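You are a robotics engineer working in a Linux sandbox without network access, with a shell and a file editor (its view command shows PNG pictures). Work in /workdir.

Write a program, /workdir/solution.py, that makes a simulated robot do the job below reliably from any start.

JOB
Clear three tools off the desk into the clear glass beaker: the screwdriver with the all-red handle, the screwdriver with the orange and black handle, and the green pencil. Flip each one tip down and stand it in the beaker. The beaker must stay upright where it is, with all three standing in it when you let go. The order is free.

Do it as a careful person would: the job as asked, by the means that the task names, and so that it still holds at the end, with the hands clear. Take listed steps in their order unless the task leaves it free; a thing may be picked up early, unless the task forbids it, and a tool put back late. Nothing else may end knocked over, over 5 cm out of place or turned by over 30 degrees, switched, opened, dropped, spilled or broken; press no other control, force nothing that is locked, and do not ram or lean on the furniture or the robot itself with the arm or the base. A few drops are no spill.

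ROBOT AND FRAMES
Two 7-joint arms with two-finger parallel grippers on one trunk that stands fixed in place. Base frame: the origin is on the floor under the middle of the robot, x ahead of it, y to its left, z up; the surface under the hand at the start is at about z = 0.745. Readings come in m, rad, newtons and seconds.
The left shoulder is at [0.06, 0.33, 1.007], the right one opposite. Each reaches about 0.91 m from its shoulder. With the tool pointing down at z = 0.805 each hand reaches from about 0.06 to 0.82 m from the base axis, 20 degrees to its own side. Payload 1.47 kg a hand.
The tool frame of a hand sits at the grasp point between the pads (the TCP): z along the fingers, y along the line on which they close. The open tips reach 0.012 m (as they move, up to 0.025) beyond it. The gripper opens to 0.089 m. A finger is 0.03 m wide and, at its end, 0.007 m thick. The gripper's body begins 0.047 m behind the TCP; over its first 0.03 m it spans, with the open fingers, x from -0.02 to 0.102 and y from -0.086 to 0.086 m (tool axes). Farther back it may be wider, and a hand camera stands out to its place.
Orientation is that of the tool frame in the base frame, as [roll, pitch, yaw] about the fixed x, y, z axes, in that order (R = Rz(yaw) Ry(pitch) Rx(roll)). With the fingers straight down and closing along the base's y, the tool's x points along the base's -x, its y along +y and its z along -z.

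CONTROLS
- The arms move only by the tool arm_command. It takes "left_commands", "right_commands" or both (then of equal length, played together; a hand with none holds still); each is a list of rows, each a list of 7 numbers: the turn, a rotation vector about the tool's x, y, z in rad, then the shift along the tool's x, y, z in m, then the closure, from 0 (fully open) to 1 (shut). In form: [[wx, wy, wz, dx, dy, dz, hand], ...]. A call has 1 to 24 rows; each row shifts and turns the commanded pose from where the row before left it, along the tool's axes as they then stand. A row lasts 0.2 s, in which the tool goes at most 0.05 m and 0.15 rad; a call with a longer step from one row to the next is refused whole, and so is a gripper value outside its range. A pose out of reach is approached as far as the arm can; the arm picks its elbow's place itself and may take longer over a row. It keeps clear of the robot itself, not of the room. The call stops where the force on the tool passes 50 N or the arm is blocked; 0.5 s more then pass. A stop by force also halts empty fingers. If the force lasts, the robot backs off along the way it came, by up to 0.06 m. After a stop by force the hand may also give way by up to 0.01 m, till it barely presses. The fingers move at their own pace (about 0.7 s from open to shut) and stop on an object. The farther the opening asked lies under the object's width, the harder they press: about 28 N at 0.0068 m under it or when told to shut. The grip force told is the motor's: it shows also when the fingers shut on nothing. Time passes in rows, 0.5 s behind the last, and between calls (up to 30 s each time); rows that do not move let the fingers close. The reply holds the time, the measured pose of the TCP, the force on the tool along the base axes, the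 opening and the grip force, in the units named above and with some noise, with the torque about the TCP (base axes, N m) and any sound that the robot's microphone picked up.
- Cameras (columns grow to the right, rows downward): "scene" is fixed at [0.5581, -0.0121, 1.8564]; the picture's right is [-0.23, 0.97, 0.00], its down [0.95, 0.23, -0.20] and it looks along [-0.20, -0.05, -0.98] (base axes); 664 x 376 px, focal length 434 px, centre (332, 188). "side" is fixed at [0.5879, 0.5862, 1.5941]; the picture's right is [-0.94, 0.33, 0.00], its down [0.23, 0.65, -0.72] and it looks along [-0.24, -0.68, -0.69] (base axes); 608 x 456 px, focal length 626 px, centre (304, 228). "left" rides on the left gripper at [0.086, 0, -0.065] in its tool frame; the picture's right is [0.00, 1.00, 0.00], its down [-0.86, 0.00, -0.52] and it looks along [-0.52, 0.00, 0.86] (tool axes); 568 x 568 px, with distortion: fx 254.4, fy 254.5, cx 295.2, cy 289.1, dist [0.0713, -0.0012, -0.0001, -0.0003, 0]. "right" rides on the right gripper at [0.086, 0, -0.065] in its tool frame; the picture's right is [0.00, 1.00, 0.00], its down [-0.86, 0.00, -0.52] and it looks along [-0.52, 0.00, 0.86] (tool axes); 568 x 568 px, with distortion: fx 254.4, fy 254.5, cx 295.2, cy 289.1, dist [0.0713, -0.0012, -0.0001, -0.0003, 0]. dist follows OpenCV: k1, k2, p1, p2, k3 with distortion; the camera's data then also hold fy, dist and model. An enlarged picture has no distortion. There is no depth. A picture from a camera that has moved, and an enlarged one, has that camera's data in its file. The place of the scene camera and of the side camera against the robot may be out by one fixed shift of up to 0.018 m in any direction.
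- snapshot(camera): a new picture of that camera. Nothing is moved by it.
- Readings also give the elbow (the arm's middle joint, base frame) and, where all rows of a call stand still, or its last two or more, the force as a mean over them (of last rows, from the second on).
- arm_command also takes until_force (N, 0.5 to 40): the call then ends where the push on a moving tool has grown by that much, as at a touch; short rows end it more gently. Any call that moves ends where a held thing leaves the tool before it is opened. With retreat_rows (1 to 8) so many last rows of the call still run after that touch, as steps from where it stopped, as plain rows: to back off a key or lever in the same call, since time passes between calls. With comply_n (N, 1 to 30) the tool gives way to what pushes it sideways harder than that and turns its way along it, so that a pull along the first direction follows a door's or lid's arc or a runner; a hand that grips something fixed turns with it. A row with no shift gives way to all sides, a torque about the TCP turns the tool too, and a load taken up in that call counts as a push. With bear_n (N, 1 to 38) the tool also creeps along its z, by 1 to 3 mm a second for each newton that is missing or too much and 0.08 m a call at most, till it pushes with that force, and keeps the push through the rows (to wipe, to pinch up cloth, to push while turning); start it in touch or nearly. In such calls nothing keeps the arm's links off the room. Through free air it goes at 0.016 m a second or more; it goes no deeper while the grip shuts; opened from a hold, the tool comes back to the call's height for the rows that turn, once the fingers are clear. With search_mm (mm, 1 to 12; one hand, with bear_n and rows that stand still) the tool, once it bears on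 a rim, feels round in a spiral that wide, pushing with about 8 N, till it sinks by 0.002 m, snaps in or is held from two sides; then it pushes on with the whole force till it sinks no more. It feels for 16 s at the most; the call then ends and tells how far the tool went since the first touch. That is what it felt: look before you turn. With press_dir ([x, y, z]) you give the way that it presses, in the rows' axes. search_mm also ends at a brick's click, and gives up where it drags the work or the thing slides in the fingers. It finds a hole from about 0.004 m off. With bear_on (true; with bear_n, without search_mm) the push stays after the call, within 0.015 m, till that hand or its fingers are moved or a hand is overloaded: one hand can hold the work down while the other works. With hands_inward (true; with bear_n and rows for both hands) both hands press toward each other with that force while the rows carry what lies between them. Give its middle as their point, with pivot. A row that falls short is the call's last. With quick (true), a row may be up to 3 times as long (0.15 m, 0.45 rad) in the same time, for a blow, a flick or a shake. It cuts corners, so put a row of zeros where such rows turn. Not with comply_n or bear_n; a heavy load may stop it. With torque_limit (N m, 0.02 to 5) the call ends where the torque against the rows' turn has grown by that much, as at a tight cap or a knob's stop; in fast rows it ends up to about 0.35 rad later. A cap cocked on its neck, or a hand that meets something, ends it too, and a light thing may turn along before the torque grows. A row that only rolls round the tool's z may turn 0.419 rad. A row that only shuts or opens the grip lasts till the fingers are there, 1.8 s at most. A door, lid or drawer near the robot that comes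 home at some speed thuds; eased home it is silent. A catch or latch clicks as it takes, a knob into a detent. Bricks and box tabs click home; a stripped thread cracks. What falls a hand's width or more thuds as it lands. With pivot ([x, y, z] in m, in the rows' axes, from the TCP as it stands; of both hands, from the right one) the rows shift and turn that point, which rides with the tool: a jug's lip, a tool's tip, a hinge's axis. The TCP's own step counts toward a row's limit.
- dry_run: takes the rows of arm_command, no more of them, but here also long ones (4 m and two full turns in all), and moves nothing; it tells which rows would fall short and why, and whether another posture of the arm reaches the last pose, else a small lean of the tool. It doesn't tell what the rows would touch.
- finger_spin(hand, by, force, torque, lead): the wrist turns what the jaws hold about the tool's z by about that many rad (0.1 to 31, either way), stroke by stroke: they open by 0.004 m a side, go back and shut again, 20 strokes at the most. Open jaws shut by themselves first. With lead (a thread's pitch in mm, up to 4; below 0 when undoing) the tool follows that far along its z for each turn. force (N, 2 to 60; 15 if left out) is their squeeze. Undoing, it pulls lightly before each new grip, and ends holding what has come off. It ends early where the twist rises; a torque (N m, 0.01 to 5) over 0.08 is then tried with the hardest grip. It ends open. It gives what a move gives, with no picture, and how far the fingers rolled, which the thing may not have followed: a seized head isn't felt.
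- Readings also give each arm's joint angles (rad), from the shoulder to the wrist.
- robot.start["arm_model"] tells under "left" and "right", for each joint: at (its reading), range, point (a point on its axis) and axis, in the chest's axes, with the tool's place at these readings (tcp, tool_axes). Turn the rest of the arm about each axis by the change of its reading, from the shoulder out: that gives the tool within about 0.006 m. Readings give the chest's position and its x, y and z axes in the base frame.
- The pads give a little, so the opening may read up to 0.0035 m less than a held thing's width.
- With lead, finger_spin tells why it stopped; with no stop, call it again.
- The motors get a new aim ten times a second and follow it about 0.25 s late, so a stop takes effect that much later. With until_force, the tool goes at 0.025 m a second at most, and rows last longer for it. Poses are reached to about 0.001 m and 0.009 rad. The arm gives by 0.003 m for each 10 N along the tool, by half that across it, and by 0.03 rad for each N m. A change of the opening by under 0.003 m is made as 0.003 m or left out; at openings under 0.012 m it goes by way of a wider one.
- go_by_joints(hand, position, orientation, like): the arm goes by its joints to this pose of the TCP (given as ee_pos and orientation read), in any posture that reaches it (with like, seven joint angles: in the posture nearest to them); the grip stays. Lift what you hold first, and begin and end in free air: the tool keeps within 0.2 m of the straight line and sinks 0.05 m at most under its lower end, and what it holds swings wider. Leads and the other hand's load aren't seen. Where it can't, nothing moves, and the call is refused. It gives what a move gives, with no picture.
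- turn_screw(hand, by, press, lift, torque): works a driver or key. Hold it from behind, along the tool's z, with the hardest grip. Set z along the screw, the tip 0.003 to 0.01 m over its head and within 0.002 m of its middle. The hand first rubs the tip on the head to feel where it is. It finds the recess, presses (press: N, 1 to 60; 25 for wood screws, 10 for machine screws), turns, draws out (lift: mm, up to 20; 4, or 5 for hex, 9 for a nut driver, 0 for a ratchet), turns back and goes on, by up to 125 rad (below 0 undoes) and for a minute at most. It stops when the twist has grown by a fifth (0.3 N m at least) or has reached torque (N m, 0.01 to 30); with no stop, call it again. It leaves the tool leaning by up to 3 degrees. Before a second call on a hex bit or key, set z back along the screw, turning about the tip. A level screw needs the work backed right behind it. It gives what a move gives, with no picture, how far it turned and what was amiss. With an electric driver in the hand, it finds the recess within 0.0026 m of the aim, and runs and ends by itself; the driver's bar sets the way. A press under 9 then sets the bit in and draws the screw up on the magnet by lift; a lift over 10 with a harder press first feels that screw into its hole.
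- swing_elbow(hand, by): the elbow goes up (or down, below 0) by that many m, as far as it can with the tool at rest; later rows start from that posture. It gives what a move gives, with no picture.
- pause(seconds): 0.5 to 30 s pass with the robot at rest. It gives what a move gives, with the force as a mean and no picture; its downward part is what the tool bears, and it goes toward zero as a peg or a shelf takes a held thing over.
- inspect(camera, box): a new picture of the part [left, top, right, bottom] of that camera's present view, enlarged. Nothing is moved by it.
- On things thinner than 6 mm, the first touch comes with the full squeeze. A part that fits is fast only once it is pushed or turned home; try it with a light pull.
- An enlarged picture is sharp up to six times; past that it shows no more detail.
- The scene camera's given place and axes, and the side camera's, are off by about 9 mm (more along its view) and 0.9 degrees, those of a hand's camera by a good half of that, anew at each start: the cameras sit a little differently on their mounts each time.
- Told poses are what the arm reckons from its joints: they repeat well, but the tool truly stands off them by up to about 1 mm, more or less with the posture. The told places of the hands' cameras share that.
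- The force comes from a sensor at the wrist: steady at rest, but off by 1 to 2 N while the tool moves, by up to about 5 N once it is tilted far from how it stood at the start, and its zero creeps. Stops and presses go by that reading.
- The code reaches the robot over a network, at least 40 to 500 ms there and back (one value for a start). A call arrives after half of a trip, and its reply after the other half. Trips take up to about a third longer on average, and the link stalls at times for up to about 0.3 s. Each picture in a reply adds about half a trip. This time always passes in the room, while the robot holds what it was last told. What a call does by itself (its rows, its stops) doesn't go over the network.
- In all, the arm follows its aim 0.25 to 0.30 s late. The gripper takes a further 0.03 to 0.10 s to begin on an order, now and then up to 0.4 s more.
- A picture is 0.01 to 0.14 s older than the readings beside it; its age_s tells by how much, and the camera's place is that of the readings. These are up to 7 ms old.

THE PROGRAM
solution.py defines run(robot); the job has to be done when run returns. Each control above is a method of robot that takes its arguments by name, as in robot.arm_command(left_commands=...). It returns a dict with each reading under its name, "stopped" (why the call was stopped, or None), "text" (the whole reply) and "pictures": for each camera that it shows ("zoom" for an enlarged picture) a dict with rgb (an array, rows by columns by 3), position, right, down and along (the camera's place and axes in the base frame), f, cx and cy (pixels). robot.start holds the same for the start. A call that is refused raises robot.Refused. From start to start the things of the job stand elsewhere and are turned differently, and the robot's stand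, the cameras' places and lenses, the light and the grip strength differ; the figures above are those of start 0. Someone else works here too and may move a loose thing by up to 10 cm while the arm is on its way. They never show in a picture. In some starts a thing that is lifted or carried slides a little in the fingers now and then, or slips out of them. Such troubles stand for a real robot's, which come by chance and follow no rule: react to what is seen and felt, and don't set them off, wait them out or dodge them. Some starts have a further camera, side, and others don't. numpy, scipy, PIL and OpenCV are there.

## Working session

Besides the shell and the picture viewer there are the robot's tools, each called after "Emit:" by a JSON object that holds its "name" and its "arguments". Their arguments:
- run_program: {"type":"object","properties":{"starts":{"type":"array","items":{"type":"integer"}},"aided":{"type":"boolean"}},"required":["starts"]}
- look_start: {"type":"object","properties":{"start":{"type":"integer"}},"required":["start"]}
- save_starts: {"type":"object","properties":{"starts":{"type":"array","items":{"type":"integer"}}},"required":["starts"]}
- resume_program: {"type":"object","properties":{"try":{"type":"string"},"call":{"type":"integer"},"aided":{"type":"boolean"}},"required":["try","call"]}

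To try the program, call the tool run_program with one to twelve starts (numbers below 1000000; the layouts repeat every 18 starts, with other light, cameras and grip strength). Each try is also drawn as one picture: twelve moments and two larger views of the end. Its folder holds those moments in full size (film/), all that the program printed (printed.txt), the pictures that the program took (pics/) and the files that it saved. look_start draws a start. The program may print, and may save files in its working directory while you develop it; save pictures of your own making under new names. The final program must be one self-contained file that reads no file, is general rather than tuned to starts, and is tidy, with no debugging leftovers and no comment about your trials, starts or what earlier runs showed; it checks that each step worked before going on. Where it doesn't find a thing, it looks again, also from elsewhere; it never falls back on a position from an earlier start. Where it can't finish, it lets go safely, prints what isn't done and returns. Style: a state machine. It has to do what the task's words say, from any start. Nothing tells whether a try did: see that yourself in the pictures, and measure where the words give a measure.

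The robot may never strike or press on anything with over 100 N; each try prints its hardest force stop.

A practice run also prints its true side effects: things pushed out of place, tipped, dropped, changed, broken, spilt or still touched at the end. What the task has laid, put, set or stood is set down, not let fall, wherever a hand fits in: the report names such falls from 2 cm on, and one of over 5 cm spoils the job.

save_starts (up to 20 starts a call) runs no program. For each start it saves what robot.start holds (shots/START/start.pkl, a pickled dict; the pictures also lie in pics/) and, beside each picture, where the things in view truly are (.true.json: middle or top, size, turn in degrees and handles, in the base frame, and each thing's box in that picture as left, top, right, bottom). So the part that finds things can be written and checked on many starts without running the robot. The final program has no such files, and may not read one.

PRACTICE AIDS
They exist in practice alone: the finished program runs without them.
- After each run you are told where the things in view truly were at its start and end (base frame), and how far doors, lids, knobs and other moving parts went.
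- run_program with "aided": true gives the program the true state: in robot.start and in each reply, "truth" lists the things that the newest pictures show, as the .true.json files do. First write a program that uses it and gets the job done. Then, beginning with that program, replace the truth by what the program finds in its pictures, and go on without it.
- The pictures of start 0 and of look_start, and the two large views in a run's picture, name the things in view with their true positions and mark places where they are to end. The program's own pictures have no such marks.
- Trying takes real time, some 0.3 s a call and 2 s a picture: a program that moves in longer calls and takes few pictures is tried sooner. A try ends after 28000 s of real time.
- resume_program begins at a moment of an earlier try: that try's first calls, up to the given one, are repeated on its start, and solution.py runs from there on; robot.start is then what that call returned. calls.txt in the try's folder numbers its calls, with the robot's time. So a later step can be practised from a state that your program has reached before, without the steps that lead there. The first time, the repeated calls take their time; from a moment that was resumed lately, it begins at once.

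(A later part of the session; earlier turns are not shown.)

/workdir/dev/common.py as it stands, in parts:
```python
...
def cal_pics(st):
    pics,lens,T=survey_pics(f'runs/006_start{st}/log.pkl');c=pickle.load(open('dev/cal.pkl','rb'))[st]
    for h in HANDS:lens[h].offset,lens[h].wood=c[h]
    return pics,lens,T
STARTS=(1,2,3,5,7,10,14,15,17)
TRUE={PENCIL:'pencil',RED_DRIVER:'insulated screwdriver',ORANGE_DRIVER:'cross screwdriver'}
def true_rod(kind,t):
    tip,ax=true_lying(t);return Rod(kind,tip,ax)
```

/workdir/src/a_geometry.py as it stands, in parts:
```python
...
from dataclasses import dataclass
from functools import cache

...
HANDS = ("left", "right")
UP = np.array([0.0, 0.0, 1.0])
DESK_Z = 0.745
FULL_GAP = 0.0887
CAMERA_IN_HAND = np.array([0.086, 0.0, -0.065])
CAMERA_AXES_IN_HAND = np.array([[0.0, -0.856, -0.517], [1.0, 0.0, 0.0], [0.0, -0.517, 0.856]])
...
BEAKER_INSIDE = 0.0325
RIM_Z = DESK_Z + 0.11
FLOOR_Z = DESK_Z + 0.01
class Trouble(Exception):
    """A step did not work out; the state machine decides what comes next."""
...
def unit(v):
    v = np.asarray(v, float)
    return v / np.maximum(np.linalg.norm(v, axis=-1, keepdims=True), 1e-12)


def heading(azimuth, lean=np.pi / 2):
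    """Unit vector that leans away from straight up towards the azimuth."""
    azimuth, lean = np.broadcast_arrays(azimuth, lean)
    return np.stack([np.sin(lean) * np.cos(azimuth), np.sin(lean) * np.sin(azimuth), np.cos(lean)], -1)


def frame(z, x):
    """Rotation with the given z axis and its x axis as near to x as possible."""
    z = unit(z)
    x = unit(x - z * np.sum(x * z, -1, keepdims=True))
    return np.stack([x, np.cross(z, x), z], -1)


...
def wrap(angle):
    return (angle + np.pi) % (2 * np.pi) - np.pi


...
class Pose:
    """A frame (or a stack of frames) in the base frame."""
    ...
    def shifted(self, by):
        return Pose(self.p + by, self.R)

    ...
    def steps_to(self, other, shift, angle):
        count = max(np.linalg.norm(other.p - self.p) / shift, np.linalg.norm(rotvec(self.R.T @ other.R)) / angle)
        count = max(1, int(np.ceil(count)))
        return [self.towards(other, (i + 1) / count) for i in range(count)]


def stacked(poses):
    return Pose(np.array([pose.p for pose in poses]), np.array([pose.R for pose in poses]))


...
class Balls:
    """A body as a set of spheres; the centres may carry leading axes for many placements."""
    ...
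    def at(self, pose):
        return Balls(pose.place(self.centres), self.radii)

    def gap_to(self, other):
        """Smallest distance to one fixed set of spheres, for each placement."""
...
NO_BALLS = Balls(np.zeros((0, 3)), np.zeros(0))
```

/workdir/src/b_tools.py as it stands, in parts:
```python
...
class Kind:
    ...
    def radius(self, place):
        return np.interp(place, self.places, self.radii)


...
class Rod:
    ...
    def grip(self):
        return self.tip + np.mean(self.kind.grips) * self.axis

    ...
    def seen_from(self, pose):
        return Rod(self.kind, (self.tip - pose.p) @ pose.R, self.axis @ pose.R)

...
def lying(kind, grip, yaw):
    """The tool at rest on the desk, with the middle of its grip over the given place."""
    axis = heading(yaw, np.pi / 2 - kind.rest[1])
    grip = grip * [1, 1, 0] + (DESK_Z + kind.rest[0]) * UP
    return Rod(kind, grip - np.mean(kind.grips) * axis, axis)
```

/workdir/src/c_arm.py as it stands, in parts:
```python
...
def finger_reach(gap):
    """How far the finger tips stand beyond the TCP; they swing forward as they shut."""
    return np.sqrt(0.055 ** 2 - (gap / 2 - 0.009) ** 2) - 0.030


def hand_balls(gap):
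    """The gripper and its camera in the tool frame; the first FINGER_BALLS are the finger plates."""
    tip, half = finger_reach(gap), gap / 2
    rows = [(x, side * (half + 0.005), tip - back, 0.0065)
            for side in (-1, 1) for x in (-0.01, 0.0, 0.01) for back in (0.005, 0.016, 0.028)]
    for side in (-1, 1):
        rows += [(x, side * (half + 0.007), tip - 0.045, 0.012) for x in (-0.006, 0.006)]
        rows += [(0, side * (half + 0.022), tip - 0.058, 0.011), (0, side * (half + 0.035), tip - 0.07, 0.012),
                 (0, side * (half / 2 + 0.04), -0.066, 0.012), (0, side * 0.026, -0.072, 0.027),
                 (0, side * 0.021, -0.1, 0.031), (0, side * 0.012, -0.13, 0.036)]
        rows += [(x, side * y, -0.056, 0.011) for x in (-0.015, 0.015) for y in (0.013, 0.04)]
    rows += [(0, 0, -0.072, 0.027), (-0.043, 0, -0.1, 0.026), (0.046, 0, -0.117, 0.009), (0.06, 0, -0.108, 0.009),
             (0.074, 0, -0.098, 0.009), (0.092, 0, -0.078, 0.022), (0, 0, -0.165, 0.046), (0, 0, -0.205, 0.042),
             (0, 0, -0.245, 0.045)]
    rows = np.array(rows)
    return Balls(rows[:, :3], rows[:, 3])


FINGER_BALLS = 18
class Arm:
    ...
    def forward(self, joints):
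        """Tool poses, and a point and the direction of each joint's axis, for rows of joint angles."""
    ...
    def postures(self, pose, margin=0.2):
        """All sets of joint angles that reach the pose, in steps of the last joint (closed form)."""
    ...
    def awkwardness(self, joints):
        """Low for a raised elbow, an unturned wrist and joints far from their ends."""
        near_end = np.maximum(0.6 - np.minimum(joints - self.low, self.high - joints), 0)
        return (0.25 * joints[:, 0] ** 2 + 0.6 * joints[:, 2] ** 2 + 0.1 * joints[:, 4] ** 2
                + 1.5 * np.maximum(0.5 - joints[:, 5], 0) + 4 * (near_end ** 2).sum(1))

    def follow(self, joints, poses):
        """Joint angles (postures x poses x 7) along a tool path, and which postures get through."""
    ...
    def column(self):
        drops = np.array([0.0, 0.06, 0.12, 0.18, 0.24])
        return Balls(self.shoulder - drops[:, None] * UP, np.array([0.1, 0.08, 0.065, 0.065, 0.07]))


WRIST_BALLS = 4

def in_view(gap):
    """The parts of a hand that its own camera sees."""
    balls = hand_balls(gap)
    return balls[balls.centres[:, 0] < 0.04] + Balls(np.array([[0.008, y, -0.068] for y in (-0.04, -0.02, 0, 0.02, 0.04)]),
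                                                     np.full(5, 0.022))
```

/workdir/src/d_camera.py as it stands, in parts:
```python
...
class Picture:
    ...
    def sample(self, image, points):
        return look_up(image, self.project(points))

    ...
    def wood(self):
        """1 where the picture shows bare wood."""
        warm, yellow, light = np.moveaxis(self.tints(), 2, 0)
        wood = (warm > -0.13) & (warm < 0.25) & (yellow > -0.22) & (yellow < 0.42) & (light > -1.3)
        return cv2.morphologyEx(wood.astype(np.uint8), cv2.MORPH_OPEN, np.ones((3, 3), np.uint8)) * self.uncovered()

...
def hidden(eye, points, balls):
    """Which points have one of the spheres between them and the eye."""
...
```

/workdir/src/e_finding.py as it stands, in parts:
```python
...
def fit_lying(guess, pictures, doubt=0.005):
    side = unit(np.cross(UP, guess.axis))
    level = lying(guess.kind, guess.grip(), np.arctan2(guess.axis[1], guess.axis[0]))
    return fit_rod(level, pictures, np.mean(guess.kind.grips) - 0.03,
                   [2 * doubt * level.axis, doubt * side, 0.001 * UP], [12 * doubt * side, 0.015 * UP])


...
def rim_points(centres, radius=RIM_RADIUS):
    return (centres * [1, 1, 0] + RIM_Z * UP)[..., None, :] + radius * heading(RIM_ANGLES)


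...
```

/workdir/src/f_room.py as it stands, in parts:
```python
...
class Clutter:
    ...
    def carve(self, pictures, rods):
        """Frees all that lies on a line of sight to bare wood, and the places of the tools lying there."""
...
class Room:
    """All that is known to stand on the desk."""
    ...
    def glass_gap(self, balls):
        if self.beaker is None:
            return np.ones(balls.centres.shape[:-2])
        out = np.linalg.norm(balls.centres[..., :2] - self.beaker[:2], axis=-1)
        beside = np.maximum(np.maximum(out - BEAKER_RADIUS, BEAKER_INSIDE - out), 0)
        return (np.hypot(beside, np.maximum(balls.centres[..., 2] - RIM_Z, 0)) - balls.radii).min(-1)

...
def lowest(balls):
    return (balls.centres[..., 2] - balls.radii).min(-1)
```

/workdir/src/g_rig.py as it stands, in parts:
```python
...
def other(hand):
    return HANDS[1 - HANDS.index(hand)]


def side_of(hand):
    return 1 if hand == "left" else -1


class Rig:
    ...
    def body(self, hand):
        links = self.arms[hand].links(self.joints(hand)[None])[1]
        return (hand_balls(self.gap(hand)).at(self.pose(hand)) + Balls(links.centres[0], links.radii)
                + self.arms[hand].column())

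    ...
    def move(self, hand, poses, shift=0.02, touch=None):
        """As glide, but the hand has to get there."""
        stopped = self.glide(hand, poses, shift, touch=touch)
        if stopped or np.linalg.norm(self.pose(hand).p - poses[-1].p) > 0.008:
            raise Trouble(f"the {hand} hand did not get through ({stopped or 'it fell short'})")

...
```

View /workdir/dev/m.png

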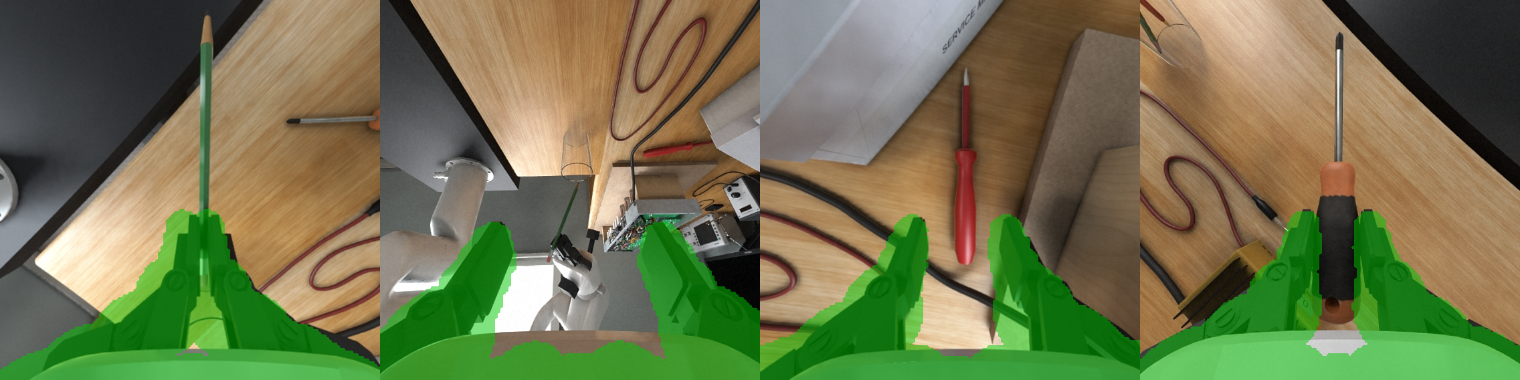

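```bash
cd /workdir && python3 - <<'E'
s=open('/workdir/src/c_arm.py').read()
s=s.replace("rows += [(x, side * y, -0.056, 0.011) for x in (-0.015, 0.015) for y in (0.013, 0.04)]","rows += [(x, side * y, -0.056, 0.011) for x in (-0.015, 0.02) for y in (0.013, 0.04)]")
a=s.index("def in_view")
s=s[:a]+'''def in_view(gap):
    """The parts of a hand that stand in its own camera's way."""
    balls = hand_balls(gap)
    palm = Balls(np.array([[0.012, y, -0.066] for y in np.linspace(-0.045, 0.045, 7)]), np.full(7, 0.029))
    return balls[balls.centres[:, 0] < 0.04] + palm
'''
open('/workdir/src/c_arm.py','w').write(s)
E
cat > src/h_planner.py <<'E'


# ------------------------------------------------------------------ planning

RIM_SLACK = 0.003       # a tool is let go this far short of leaning on the rim
RELEASE_PLAY = 0.012    # and the fingers open by this much
LEAN_TOWARDS = {PENCIL: 0.0, RED_DRIVER: -2.0, ORANGE_DRIVER: 2.0}


def shortfall(gap, wanted):
    """0 where the gap is as wide as wanted, 1 where it has shrunk to nothing."""
    return np.maximum(1 - gap / wanted, 0) ** 2


def densely(poses, shift=0.015):
    return [poses[0]] + [pose for a, b in zip(poses, poses[1:]) for pose in a.steps_to(b, shift, 0.08)]


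def camera_pose(eye, target, top):
    """The hand's pose that puts its camera at the eye, looking at the target."""
    R = frame(target - eye, np.cross(target - eye, top)) @ CAMERA_AXES_IN_HAND.T
    return Pose(eye - R @ CAMERA_IN_HAND, R)


@dataclass
class Grasp:
    """A way to take a lying tool: fingers tilted towards its tip, so that the hand is above it once it hangs."""
    tilt: float
    roll: float
    place: float
    opening: float

    def way_in(self, rod):
        level = unit(rod.axis * [1, 1, 0])
        return level, -UP * np.cos(self.roll) + np.cross(level, UP) * np.sin(self.roll)

    def pose(self, rod, back=0.0):
        """The hand's pose with the finger tips just clear of the desk, or so far back from there."""
        level, down = self.way_in(rod)
        R = frame(down * np.cos(self.tilt) - level * np.sin(self.tilt), -level)
        centre = rod.tip + self.place * rod.axis
        floor = DESK_Z + rod.kind.width / 20 + (self.opening / 2 + 0.007) * abs(np.sin(self.roll))
        depth = (centre[2] - floor) / np.cos(self.roll) - 0.015 * np.sin(self.tilt)
        reach = finger_reach(max(rod.kind.width, 0.018))
        return Pose(centre + (depth - back) * down - reach * R[:, 2], R)

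    def hover(self, rod):
        back = self.pose(rod, 0.13)
        return back.shifted(UP * (TRAVEL_Z + 0.04 - back.p[2]))

    def path(self, rod):
        return [self.hover(rod), self.pose(rod, 0.13), self.pose(rod)]


@dataclass
class Insertion:
    """The hand's poses on the way into the beaker and out again."""
    ready: Pose
    entry: Pose
    seated: Pose
    back: Pose
    clear: Pose

    def __getitem__(self, index):
        return Insertion(*(pose[index] for pose in self.poses()))

    def poses(self):
        return [self.ready, self.entry, self.seated, self.back, self.clear]


def insertions(choice, held, beaker):
    """Hand poses for rows of: way of the lean, tip's place behind and beside the centre, spin, entry's offset."""
    azimuth, behind, beside, spin, offset = choice.T
    out, across, depth = heading(azimuth), heading(azimuth + np.pi / 2), RIM_Z - FLOOR_Z
    tip = beaker - behind[:, None] * out + beside[:, None] * across
    lean = np.zeros(len(choice))
    for _ in range(3):
        ring = BEAKER_INSIDE - RIM_SLACK - held.kind.radius(depth / np.cos(lean) + 0.003) / np.cos(lean)
        lean = np.arctan((behind + np.sqrt(np.maximum(ring ** 2 - beside ** 2, 0))) / depth)
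    axis = heading(azimuth, lean)
    R = frame(axis, heading(spin)) @ frame(held.axis, np.array([0.0, 1.0, 0.0])).T
    entry = beaker + offset[:, None] * out + beside[:, None] * across + (depth + 0.015) * UP
    ready = entry + axis * (TRAVEL_Z + 0.012 - entry[:, 2:]) / axis[:, 2:]
    seated = Pose(tip - R @ held.tip, R)
    back = seated.shifted(-0.07 * R[:, :, 2])
    clear = back.shifted(np.maximum(TRAVEL_Z + 0.012 - lowest(hand_balls(FULL_GAP).at(back)), 0)[:, None] * UP)
    return Insertion(Pose(ready - R @ held.tip, R), Pose(entry - R @ held.tip, R), seated, back, clear)


def swept(balls, start, end, count):
    """The spheres at so many places between two stacks of poses of like orientation."""
    return Balls(balls.at(start).centres + np.linspace(0, 1, count)[:, None, None, None] * (end.p - start.p)[:, None],
                 balls.radii)


class Planner:
    """Finds poses, postures and ways that keep clear of the room and of the robot itself."""

    def __init__(self, rig, room):
        self.rig, self.room = rig, room

    # ---- postures and long moves

    def self_gap(self, hand, joints, shape, neighbour):
        """For rows of joint angles: the arm's spheres, and how far they keep from the rest of the robot."""
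        arm = self.rig.arms[hand]
        tool, links = arm.links(joints)
        head = shape.at(tool)
        whole = head + links
        pole = np.linalg.norm(whole.centres[..., :2] - POLE, axis=-1) - 0.045 - whole.radii
        upper = np.linalg.norm(head.centres[:, :, None] - links.centres[:, None, -5:], axis=-1)
        upper = (upper - head.radii[:, None] - links.radii[-5:]).min((1, 2))
        return whole, np.minimum.reduce([whole.gap_to(neighbour), (head + links[:WRIST_BALLS]).gap_to(arm.column()),
                                         pole.min(-1), upper])

    def travel_gap(self, hand, joints, shape, neighbour):
        """Above 0 where the arm is high enough and far enough from the rest of the robot for a long move."""
        whole, gap = self.self_gap(hand, joints, shape, neighbour)
        low = whole.centres[..., 2] - whole.radii
        low[:, len(shape.radii):] += 0.02
        return np.minimum(gap - 0.035, low.min(-1) - TRAVEL_Z)

    def posture(self, hand, poses, shape, neighbour, origin=None):
        """Cost and joint angles of the best posture at the first pose from which the arm gets through the others."""
        arm = self.rig.arms[hand]
        joints = arm.postures(poses[0])
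        if len(joints):
            joints = joints[self.travel_gap(hand, joints, shape, neighbour) > 0]
        if not len(joints):
            return np.inf, None
        origin = self.rig.joints(hand) if origin is None else origin
        cost = arm.awkwardness(joints) + 0.1 * np.abs(joints - origin).sum(1)
        if len(poses) > 1:
            few = np.argsort(cost)[:48:2]
            joints, cost = joints[few], cost[few] / 2 + self.passage(hand, joints[few], poses, neighbour)
        return cost.min(), joints[np.argmin(cost)]

    def passage(self, hand, joints, poses, neighbour):
        """What it costs each posture to follow the poses in straight lines; infinite where it can't."""
        arm = self.rig.arms[hand]
        track, fine = arm.follow(joints, densely(poses, 0.025))
        flat = track.reshape(-1, 7)
        whole, gap = self.self_gap(hand, flat, hand_balls(0.04)[-3:], neighbour)
        gap = np.minimum.reduce([gap, self.room.gap(whole), lowest(whole) - DESK_Z]).reshape(track.shape[:2]).min(1)
        cost = arm.awkwardness(flat).reshape(track.shape[:2]).max(1) / 2 + 3 * shortfall(gap, 0.05)
        return np.where(fine & (gap > 0.012), cost, np.inf)

    def route(self, hand, goal):
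        """Joint angles to pass on the way to the goal, with the joints turning evenly in between."""
        arm, start = self.rig.arms[hand], self.rig.joints(hand)
        shape, neighbour = self.rig.shape(hand), self.rig.body(other(hand))
        allowed = min(0, *self.travel_gap(hand, np.array([start, goal]), shape, neighbour)) - 0.004

        def free(a, b):
            joints = np.linspace(a, b, int(np.abs(a - b).max() / 0.06) + 2)
            return self.travel_gap(hand, joints, shape, neighbour).min() > allowed

        def extended(tree, via):
            nearest = sorted(tree, key=lambda way: np.abs(way[-1] - via).sum())[:2]
            return next((way + [via] for way in nearest if free(way[-1], via)), None)

        if free(start, goal):
            return [goal]
        trees, found = ([[start]], [[goal]]), []
        for attempt in range(900):
            via = start + RANDOM.uniform(0.2, 0.8) * (goal - start) + RANDOM.normal(0, 0.1 + attempt / 900, 7)
            via = np.clip(via, arm.low + 0.25, arm.high - 0.25)
            if self.travel_gap(hand, via[None], shape, neighbour)[0] > 0:
                ways = [extended(tree, via) for tree in trees]
                if all(ways):
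                    found.append(ways[0] + ways[1][-2::-1])
                else:
                    for tree, way in zip(trees, ways):
                        tree += [way] if way else []
            if len(found) > 5 or (found and attempt > 150):
                break
        if not found:
            raise Trouble(f"there is no free way for the {hand} arm")
        return min(found, key=lambda way: np.linalg.norm(np.diff(way, axis=0), axis=1).sum())[1:]

    def legs(self, hand, start, end):
        """Cuts a move by the joints into parts in which the tool keeps near the straight line."""
        places = self.rig.arms[hand].forward(np.linspace(start, end, 13))[0].p
        stray = np.linalg.norm(places - np.linspace(places[0], places[-1], 13), axis=1).max()
        if stray < 0.12 and places[:, 2].min() > min(places[0, 2], places[-1, 2]) - 0.03:
            return [end]
        return self.legs(hand, start, (start + end) / 2) + self.legs(hand, (start + end) / 2, end)

    def escape(self, hand):
        """Poses that take the hand from wherever it is up to the height for long moves."""
        pose, shape, load = self.rig.pose(hand), self.rig.shape(hand), self.rig.load[hand]
        firsts = [0.0 * UP, -0.04 * pose.R[:, 2], -0.07 * pose.R[:, 2], 0.05 * (UP - pose.R[:, 2])]
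        if load is not None and load.at(pose).axis[2] > 0.5:
            firsts += [0.12 * load.at(pose).axis, 0.06 * (load.at(pose).axis + UP)]
        options = []
        for first in firsts:
            middle = pose.shifted(first)
            top = middle.shifted(UP * max(TRAVEL_Z + 0.012 - lowest(shape.at(middle)), 0))
            gaps = self.room.gap(shape.at(stacked(densely([pose, middle, top], 0.008))))
            follows = self.rig.arms[hand].follow(self.rig.joints(hand)[None], densely([pose, middle, top]))[1][0]
            cost = shortfall(gaps, 0.02).mean() + shortfall(gaps, 0.02).max() + np.linalg.norm(first)
            options.append((cost + 0.3 * (not follows), [middle, top]))
        return min(options, key=lambda option: option[0])[1]

    # ---- taking a tool

    def grasp_gap(self, grasp, rod):
        poses = stacked(densely(grasp.path(rod)[1:], 0.01))
        balls = hand_balls(grasp.opening).at(poses)
        return min(self.room.gap(balls, rod.kind).min(), lowest(balls[FINGER_BALLS:]).min() - DESK_Z + 0.01)

    def grasps(self, rod, anywhere=False):
        """Cost and grasp for all the ways that leave the hand room, best first.

        With anywhere, also those that only serve to move the tool to a better place.
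        """
        kind = rod.kind
        tilts = np.radians([0, 10, 20, -10] if anywhere else [20, 15, 25, 30] if kind is PENCIL else [30, 25, 35, 40, 20])
        rolls = np.radians([0] if kind is PENCIL else [0, 4, -4, 8, -8, 11, -11])
        places = np.linspace(*kind.grips, 3)[[1, 0, 2]]
        if anywhere:
            places = np.arange(0.03 if kind is PENCIL else 0.11, kind.length - 0.015, 0.015)
        options = []
        for tilt, roll, place, play in product(tilts, rolls, places, (0.024, 0.013)):
            grasp = Grasp(tilt, roll, place, kind.width + play)
            gap = self.grasp_gap(grasp, rod)
            if gap > 0.003:
                options.append((8 * shortfall(gap, 0.022) + 2 * abs(tilt - tilts[0]) + 30 * roll ** 2
                                + 15 * abs(place - np.mean(kind.grips)) + 0.4 * (play < 0.02), grasp))
        return sorted(options, key=lambda option: option[0])

    def pick(self, hand, rod, grasps, neighbour):
        """Cost, grasp and hovering posture for this hand; the cost is infinite if it can't."""
        best = np.inf, None, None
        for cost, grasp in grasps[:25]:
            if cost < best[0] - 1:
                effort, joints = self.posture(hand, grasp.path(rod), hand_balls(grasp.opening), neighbour)
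                best = min(best, (cost + effort, grasp, joints), key=lambda option: option[0])
        return best

    def lay_down(self, hand, pictures):
        """Hovering posture and hand pose to lay the load down on bare desk, well away from all else."""
        held, shape = self.rig.load[hand], self.rig.shape(hand)
        woods = [(picture, picture.wood()) for picture in pictures]
        options = []
        for x, y, yaw in RANDOM.uniform((0.24, -0.25, -np.pi), (0.48, 0.4, np.pi), (300, 3)):
            rod = lying(held.kind, np.array([x, y, 0]), yaw)
            ground = rod.points(np.linspace(-0.02, held.kind.length + 0.02, 9))[None] + 0.04 * heading(
                yaw + np.array([-1, 1]) * np.pi / 2)[:, None]
            if np.any([picture.sample(wood, ground) > 0.5 for picture, wood in woods], 0).all():
                R = frame(rod.axis, heading(yaw - np.pi / 2)) @ frame(held.axis, np.array([0.0, 1.0, 0.0])).T
                R = R if R[2, 2] < 0 else frame(rod.axis, heading(yaw + np.pi / 2)) @ frame(held.axis, np.eye(3)[1]).T
                pose = Pose(rod.tip - R @ held.tip, R)
                options.append((5 * shortfall(self.room.gap(shape.at(pose)), 0.08), pose))
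        best = np.inf, None, None
        for cost, pose in sorted(options, key=lambda option: option[0])[:25]:
            hover = pose.shifted(UP * (TRAVEL_Z + 0.012 - lowest(shape.at(pose))))
            effort, joints = self.posture(hand, [hover, pose], shape, self.rig.body(other(hand)))
            best = min(best, (cost + effort, joints, pose), key=lambda option: option[0])
        if not np.isfinite(best[0]):
            raise Trouble(f"there is no free place to lay the {held.kind.name} down")
        return best[1:]

    # ---- standing a tool in the beaker

    def insertion_costs(self, choice, held, steps):
        """Cost of each row of choices, judged at so many places along the way; infinite where it is too tight."""
        kind, room = held.kind, self.room
        way = insertions(choice, held, room.beaker)
        standing = sum((rod.balls(0.005) for rod in room.standing.values()), NO_BALLS)
        rod = swept(held.balls(0.005), way.seated, way.entry, 2 * steps - 1)
        glass, neighbours = room.glass_gap(rod).min(0), rod.gap_to(standing).min(0)
        hand = hand_balls(kind.width + RELEASE_PLAY)
        around = np.minimum.reduce([room.gap(swept(hand, way.seated, end, steps), kind).min(0)
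                                    for end in (way.entry, way.back)[:steps]])
        around = np.minimum(around, lowest(hand.at(way.seated)) - DESK_Z - 0.01)
        azimuth, behind, beside = choice.T[:3]
        later = len(KINDS) - 1 - len(room.standing)
        cost = (4 * shortfall(glass, RIM_SLACK) + 4 * shortfall(neighbours, 0.009) + 6 * shortfall(around, 0.022)
                + 1.5 * later * wrap(azimuth - LEAN_TOWARDS[kind]) ** 2
                + ((behind - 0.017) / 0.015) ** 2 + ((beside - 0.007) / 0.012) ** 2)
        return np.where((glass > 0.001) & (neighbours > 0.0) & (around > 0.003), cost, np.inf)

    def insertion(self, hand, held, origin, neighbour):
        """Cost, choice (see insertions) and posture at the ready pose; the cost is infinite if there is none."""
        choice = RANDOM.uniform((-np.pi, 0.002, -0.012, -np.pi, -0.008), (np.pi, 0.025, 0.012, np.pi, 0.016), (6000, 5))
        fingers = insertions(choice, held, self.room.beaker).seated.R[:, :, 2]
        choice = choice[(fingers[:, 1] * side_of(hand) < 0.3) & (fingers[:, 2] < 0.1)]
        choice = choice[np.argsort(self.insertion_costs(choice, held, 1))[:400]]
        costs, ways = self.insertion_costs(choice, held, 6), insertions(choice, held, self.room.beaker)
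        arm, shape = self.rig.arms[hand], hand_balls(held.kind.width) + held.balls()
        ease = np.full(len(choice), np.inf)
        for i in np.flatnonzero(np.isfinite(costs)):
            ease[i] = np.min(arm.awkwardness(arm.postures(ways.seated[i])), initial=np.inf)
        best = np.inf, None, None
        for rank, i in enumerate(np.argsort(costs + ease)[:40]):
            if np.isfinite(costs[i] + ease[i]) and (rank < 8 or not np.isfinite(best[0])):
                effort, joints = self.posture(hand, ways[i].poses(), shape, neighbour, origin)
                best = min(best, (costs[i] + effort, choice[i], joints), key=lambda option: option[0])
        return best

    def adjusted(self, hand, choice):
        """The best choice near the given one for things as they stand now, or None."""
        held = self.rig.load[hand]
        for spread in (1, 3):
            steps = RANDOM.standard_normal((400, 5)) * RANDOM.random((400, 1)) * spread
            steps[0] = 0
            trials = choice + steps * [0.12, 0.004, 0.004, 0.12, 0.005]
            trials[:, 1:3] = np.clip(trials[:, 1:3], (0.002, -0.013), (0.025, 0.013))
            costs = self.insertion_costs(trials, held, 6) + 0.02 * (steps ** 2).sum(1)
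            for i in np.argsort(costs)[:5]:
                if np.isfinite(costs[i]):
                    poses = [self.rig.pose(hand)] + insertions(trials[i:i + 1], held, self.room.beaker)[0].poses()[1:]
                    if np.isfinite(self.passage(hand, self.rig.joints(hand)[None], poses, self.rig.body(other(hand)))):
                        return trials[i]
        return None

    # ---- looking

    def station(self, hand, eye, target, tops):
        """The best posture for looking from the eye at the target, with one of the tops up in the picture."""
        shape, neighbour = self.rig.shape(hand), self.rig.body(other(hand))
        return min((self.posture(hand, [camera_pose(eye, target, top)], shape, neighbour) for top in tops),
                   key=lambda option: option[0])[1]

    def lookout(self, hand, way):
        """A posture from which this hand sees the rim and the other hand's load, out of that hand's way."""
        carrier, beaker = other(hand), self.room.beaker
        arm, held = self.rig.arms[carrier], self.rig.load[carrier]
        track = arm.follow(self.rig.joints(carrier)[None], densely(way.poses(), 0.04))[0][0][::2]
        tools, links = arm.links(track)
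        moving = hand_balls(0.05).at(tools) + links
        busy = (Balls(moving.centres.reshape(-1, 3), np.tile(moving.radii, len(track)))
                + held.balls().at(way.ready) + self.rig.body(carrier))
        standing, places = self.room.tools(), np.linspace(0, held.kind.length, 10)
        scenes = [(rim_points(beaker)[::2], standing + self.rig.shape(carrier).at(way.entry), 3.0),
                  (held.at(way.ready).points(places), hand_balls(held.kind.width).at(way.ready), 2.0),
                  (held.at(way.entry).points(places), standing + hand_balls(held.kind.width).at(way.entry), 2.0)]
        shape, own, options = self.rig.shape(hand), in_view(self.rig.gap(hand)), []
        for azimuth, lean, distance, spin in RANDOM.uniform((-np.pi, 0.35, 0.29, -np.pi), (np.pi, 0.85, 0.36, np.pi),
                                                            (500, 4)):
            eye = beaker + 0.1 * UP + distance * heading(azimuth, lean)
            pose = camera_pose(eye, beaker + 0.15 * UP, heading(spin))
            if lowest(shape.at(pose)) > TRAVEL_Z and shape.at(pose).gap_to(busy) > 0.05:
                cost = lean + (1 - abs(heading(azimuth) @ way.entry.R[:, 1])) / 2
                for points, screens, weight in scenes:
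                    local = (points - eye) @ pose.R @ CAMERA_AXES_IN_HAND
                    seen = (np.abs(local[:, :2]).max(1) < 0.95 * local[:, 2]) & ~hidden(eye, points, screens + own.at(pose))
                    cost += weight * (1 - seen.mean())
                options.append((cost, pose))
        best = np.inf, None
        for cost, pose in sorted(options, key=lambda option: option[0])[:90]:
            effort, joints = self.posture(hand, [pose], shape, busy)
            best = min(best, (cost + effort / 3, joints), key=lambda option: option[0])
        return best[1]
E
sed -i 's/^from functools import cache/from functools import cache\nfrom itertools import product/' src/a_geometry.py
cat > dev/t15.py <<'E'
exec(open('dev/common.py').read())
class FakeRobot: pass
def fake(st):
    r=FakeRobot();r.start=pickle.load(open(f'shots/{st}/start.pkl','rb'));return r
def setq(rig,h,q,gap=None):
    rig.reading=dict(rig.reading);p=rig.arms[h].pose(q)
    rig.reading[h+'_joint angles']=q.tolist();rig.reading[h+'_ee_pos']=p.p.tolist();rig.reading[h+'_orientation']=Rotation.from_matrix(p.R).as_euler('xyz').tolist()
    if gap is not None:rig.reading[h+'_finger_gap']=gap
def parkq(pl,h):
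    sg=side_of(h);return pl.posture(h,[Pose(np.array([0.27,sg*0.5,1.08]),frame(-UP,np.array([0,-sg,0.])))],hand_balls(FULL_GAP),NO_BALLS)[1]
warnings.simplefilter('ignore')
if __name__=='__main__':
  for st in [int(a) for a in sys.argv[1:]] or STARTS:
    pics,lens,T=cal_pics(st);rig=Rig(fake(st));room=Room();pl=Planner(rig,room)
    room.beaker=np.array(T['glass beaker']['centre'])*[1,1,0]+FLOOR_Z*UP
    for k in KINDS:room.lying[k]=fit_lying(true_rod(k,T[TRUE[k]]),pics)
    room.clutter.carve(pics,room.lying.values())
    print('START',st,room.beaker)
    for k in (PENCIL,ORANGE_DRIVER,RED_DRIVER):
        for h in HANDS:setq(rig,h,parkq(pl,h),FULL_GAP)
        t0=time.time();rod=room.lying[k];G=pl.grasps(rod);t1=time.time();opts=[]
        for h in HANDS:
            nb=rig.body(other(h));c,g,q=pl.pick(h,rod,G,nb)
            if not np.isfinite(c):print('  ',k.name[:6],h,'no pick',len(G));continue
            held=rod.seen_from(g.pose(rod));c2,ch,q2=pl.insertion(h,held,q,nb)
            print('  ',k.name[:6],h,'pick %.2f'%c,np.degrees([g.tilt,g.roll]),g.place,g.opening,'gap %.3f'%pl.grasp_gap(g,rod),'ins %.2f'%c2,ch)
            opts.append((c+c2,h,g,q,held,ch,q2))
        c,h,g,q,held,ch,q2=min(opts,key=lambda o:o[0]);t2=time.time()
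        r1=pl.route(h,q);setq(rig,h,q,k.width);rig.load[h]=held;del room.lying[k];r2=pl.route(h,q2);setq(rig,h,q2);t3=time.time()
        way=insertions(ch[None],held,room.beaker)[0];w=pl.lookout(other(h),way);t4=time.time();r3=pl.route(other(h),w);setq(rig,other(h),w)
        ch2=pl.adjusted(h,ch);t5=time.time()
        print('     ->',h,len(r1),len(r2),len(r3),'z hand',way.seated.R[:,2],'dq',np.abs(q2-q).max().round(2),'adj',ch2,'t',np.diff([t0,t1,t2,t3,t4,t5]).round(1))
        rig.load[h]=None;room.standing[k]=held.at(way.seated)
E
python3 dev/t15.py 1 5 14
```

```text
START 1 [0.475 0.024 0.755]
   green  left pick 0.68 [20.  0.] 0.14 0.031 gap 0.044 ins 0.67 [0.0411 0.016  0.0114 1.534  0.0025]
   green  right pick 0.61 [20.  0.] 0.14 0.031 gap 0.044 ins 0.81 [0.1159 0.0175 0.0106 1.4801 0.003 ]
     -> left 1 1 1 z hand [ 0.7495 -0.0373 -0.6609] dq 3.0 adj [0.0119 0.0153 0.0085 1.6392 0.0028] t [0.  1.2 0.  0.3 0.1]
   orange left pick 0.42 [30.  4.] 0.16 0.057 gap 0.020 ins 1.39 [ 1.8222  0.0196  0.0113 -0.2304 -0.0079]
   orange right no pick 145
     -> left 1 2 1 z hand [-0.1437 -0.9429 -0.3006] dq 3.0 adj [ 1.8817  0.0174  0.0083 -0.1372 -0.0042] t [0.3 0.4 0.  0.7 0.1]
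   red sc left pick 7.51 [ 40. -11.] 0.16 0.036 gap 0.007 ins 1.85 [-1.4372  0.0079  0.0072  1.5943  0.0144]
   red sc right pick 9.63 [ 40. -11.] 0.16 0.036 gap 0.007 ins 0.76 [-2.0415  0.0121  0.012  -2.1457  0.0024]
     -> left 1 2 1 z hand [ 0.7404  0.1862 -0.6458] dq 3.36 adj [-1.4674  0.0088  0.0054  1.7594  0.0182] t [0.3 1.  0.  0.2 0.1]
START 5 [ 0.368 -0.21   0.755]
   green  left pick 0.56 [20.  0.] 0.14 0.031 gap 0.044 ins 0.90 [-0.1737  0.0155  0.01    1.2595  0.0042]
   green  right pick 0.79 [20.  0.] 0.14 0.031 gap 0.044 ins 1.04 [-0.0417  0.0121  0.0035  2.7549 -0.0064]
     -> left 1 1 1 z hand [ 0.7071 -0.2458 -0.6631] dq 3.78 adj [-0.0808  0.0141  0.0077  1.3483  0.0061] t [0.  1.2 0.  0.3 0.1]
   orange left pick 5.15 [25.  4.] 0.152 0.057 gap 0.047 ins 0.79 [ 2.1879  0.0141  0.0066 -0.6155 -0.0051]
   orange right pick 1.51 [25.  4.] 0.152 0.057 gap 0.047 ins 0.42 [ 2.2221  0.0173  0.0054 -2.8411  0.0128]
     -> right 1 2 1 z hand [-0.1583  0.688  -0.7082] dq 1.12 adj [ 2.1686  0.0172  0.0072 -2.8646  0.0144] t [0.3 1.4 0.  0.3 0.1]
   red sc left pick 3.02 [ 20. -11.] 0.14 0.036 gap 0.017 ins 8.92 [-1.1911  0.003   0.011  -0.6373  0.0065]
   red sc right pick 3.81 [ 20. -11.] 0.14 0.036 gap 0.017 ins 1.95 [-2.1328  0.0164  0.011   2.9185  0.0106]
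     -> right 1 3 1 z hand [ 0.256   0.9656 -0.046 ] dq 1.41 adj [-2.0921  0.014   0.0129  2.9234  0.0122] t [0.3 0.8 0.2 0.6 0.1]
START 14 [ 0.341 -0.009  0.755]
   green  left pick 0.86 [20.  0.] 0.14 0.031 gap 0.044 ins 0.68 [-0.1831  0.0154  0.0088  1.5018  0.0129]
   green  right pick 0.78 [20.  0.] 0.14 0.031 gap 0.044 ins 0.77 [-0.0954  0.0134  0.0097  1.4833  0.0002]
     -> left 1 2 1 z hand [ 0.7535 -0.038  -0.6563] dq 1.68 adj [-0.0667  0.0153  0.0067  1.5131  0.0103] t [0.  1.2 0.  0.2 0.1]
   orange left no pick 210
   orange right no pick 210Traceback (most recent call last):
  File "/workdir/dev/t15.py", line 28, in <module>
    c,h,g,q,held,ch,q2=min(opts,key=lambda o:o[0]);t2=time.time()
                       ~~~^^^^^^^^^^^^^^^^^^^^^^^^
ValueError: min() iterable argument is empty
```

```bash
cd /workdir && cat > dev/t16.py <<'E'
__name__='x'
exec(open('dev/t15.py').read())
def setup(st):
    pics,lens,T=cal_pics(st);rig=Rig(fake(st));room=Room();pl=Planner(rig,room)
    room.beaker=np.array(T['glass beaker']['centre'])*[1,1,0]+FLOOR_Z*UP
    for k in KINDS:room.lying[k]=fit_lying(true_rod(k,T[TRUE[k]]),pics)
    room.clutter.carve(pics,room.lying.values())
    for h in HANDS:setq(rig,h,parkq(pl,h),FULL_GAP)
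    return rig,room,pl
rig,room,pl=setup(14);rod=room.lying[ORANGE_DRIVER];print(rod.grip(),rod.axis)
for tilt in (30,20,10):
  g=Grasp(np.radians(tilt),0,0.16,0.057)
  for h in HANDS:
    A=rig.arms[h];nb=rig.body(other(h))
    for P in g.path(rod):
        Q=A.postures(P);print(tilt,h,P.p,len(Q),len(Q) and pl.self_gap(h,Q,hand_balls(.057),nb)[1].max())
rig,room,pl=setup(1);rod=room.lying[RED_DRIVER]
for tilt,roll,place in ((40,-11,.16),(30,-8,.15),(20,-8,.14),(20,-11,.14),(20,-15,.14),(20,0,.1)):
    g=Grasp(np.radians(tilt),np.radians(roll),place,0.036);b=hand_balls(g.opening);B=b.at(g.pose(rod))
    d=room.clutter.gap(Balls(B.centres[:,None],np.zeros(1)))-B.radii
    print(tilt,roll,place,[(b.centres[i].round(3).tolist(),round(float(d[i]),3)) for i in np.argsort(d)[:4]])
E
python3 dev/t16.py
```

```text
[0.2142 0.3124 0.7601] [-0.491   0.8684  0.0692]
30 left [0.2082 0.323  1.015 ] 85 -0.015113389015197754
30 left [0.2082 0.323  0.9054] 49 -0.02144749140739441
30 left [0.2082 0.323  0.7754] 28 -0.010709336102008818
30 right [0.2082 0.323  1.015 ] 0 0
30 right [0.2082 0.323  0.9054] 0 0
30 right [0.2082 0.323  0.7754] 0 0
20 left [0.2101 0.3197 1.015 ] 82 -0.006368612766265869
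20 left [0.2101 0.3197 0.9048] 44 -0.015341233968734741
20 left [0.2101 0.3197 0.7748] 12 -0.019393986165523527
20 right [0.2101 0.3197 1.015 ] 0 0
20 right [0.2101 0.3197 0.9048] 0 0
20 right [0.2101 0.3197 0.7748] 0 0
10 left [0.2121 0.3161 1.015 ] 98 0.002813601970672607
10 left [0.2121 0.3161 0.9034] 49 -0.005220417439937591
10 left [0.2121 0.3161 0.7734] 21 -0.011541029512882231
10 right [0.2121 0.3161 1.015 ] 0 0
10 right [0.2121 0.3161 0.9034] 0 0
10 right [0.2121 0.3161 0.7734] 26 -0.011586582362651823
40 -11 0.16 [([0.0, 0.053, -0.046], 0.007), ([-0.015, 0.04, -0.056], 0.009), ([0.0, 0.049, -0.066], 0.011), ([0.0, 0.026, -0.072], 0.015)]
30 -8 0.15 [([0.092, 0.0, -0.078], -0.008), ([0.0, 0.053, -0.046], 0.003), ([0.0, 0.049, -0.066], 0.008), ([0.0, 0.04, -0.034], 0.016)]
20 -8 0.14 [([0.092, 0.0, -0.078], -0.008), ([0.074, 0.0, -0.098], 0.003), ([0.0, 0.053, -0.046], 0.004), ([0.06, 0.0, -0.108], 0.008)]
20 -11 0.14 [([0.092, 0.0, -0.078], -0.014), ([0.074, 0.0, -0.098], -0.004), ([0.06, 0.0, -0.108], 0.003), ([0.0, 0.053, -0.046], 0.008)]
20 -15 0.14 [([0.092, 0.0, -0.078], -0.018), ([0.074, 0.0, -0.098], -0.009), ([0.06, 0.0, -0.108], 0.003), ([0.01, -0.023, 0.019], 0.01)]
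20 0 0.1 [([0.02, -0.04, -0.056], -0.011), ([0.0, -0.026, -0.072], -0.01), ([0.0, -0.04, -0.034], -0.008), ([0.006, -0.025, -0.021], -0.004)]
```

```bash
cd /workdir && ls runs/004_start0/pics runs/003_start0/pics runs/002_start0/pics | grep png | tr '\n' ' '; cat runs/004_start0/calls.txt | cut -c1-220 | head -40; ls runs/004_start0
```

```text
000_left.png 000_right.png 000_scene.png 000_side.png 001_zoom.png 000_left.png 000_right.png 000_scene.png 000_side.png 001_zoom.png 002_zoom.png 003_zoom.png 004_zoom.png 008_right.png 000_left.png 000_right.png 000_scene.png 000_side.png 004_zoom.png 006_zoom.png 008_zoom.png 011_zoom.png 013_zoom.png 014_scene.png 015_side.png 022_zoom.png 023_zoom.png 1 2.9 s go_by_joints
2 6.1 s go_by_joints
3 6.3 s inspect
4 7.8 s arm_command
5 7.9 s inspect
6 10.7 s go_by_joints
7 10.8 s inspect
8 12.3 s arm_command
9 12.4 s inspect
10 13.9 s arm_command
11 14.1 s inspect
12 14.3 s snapshot
13 14.5 s snapshot
14 17.4 s go_by_joints
15 21.5 s go_by_joints
16 28.5 s go_by_joints
17 29.4 s go_by_joints
18 29.5 s inspect
19 29.7 s inspect
calls.txt
film
film.png
pics
printed.txt
solution.py
```

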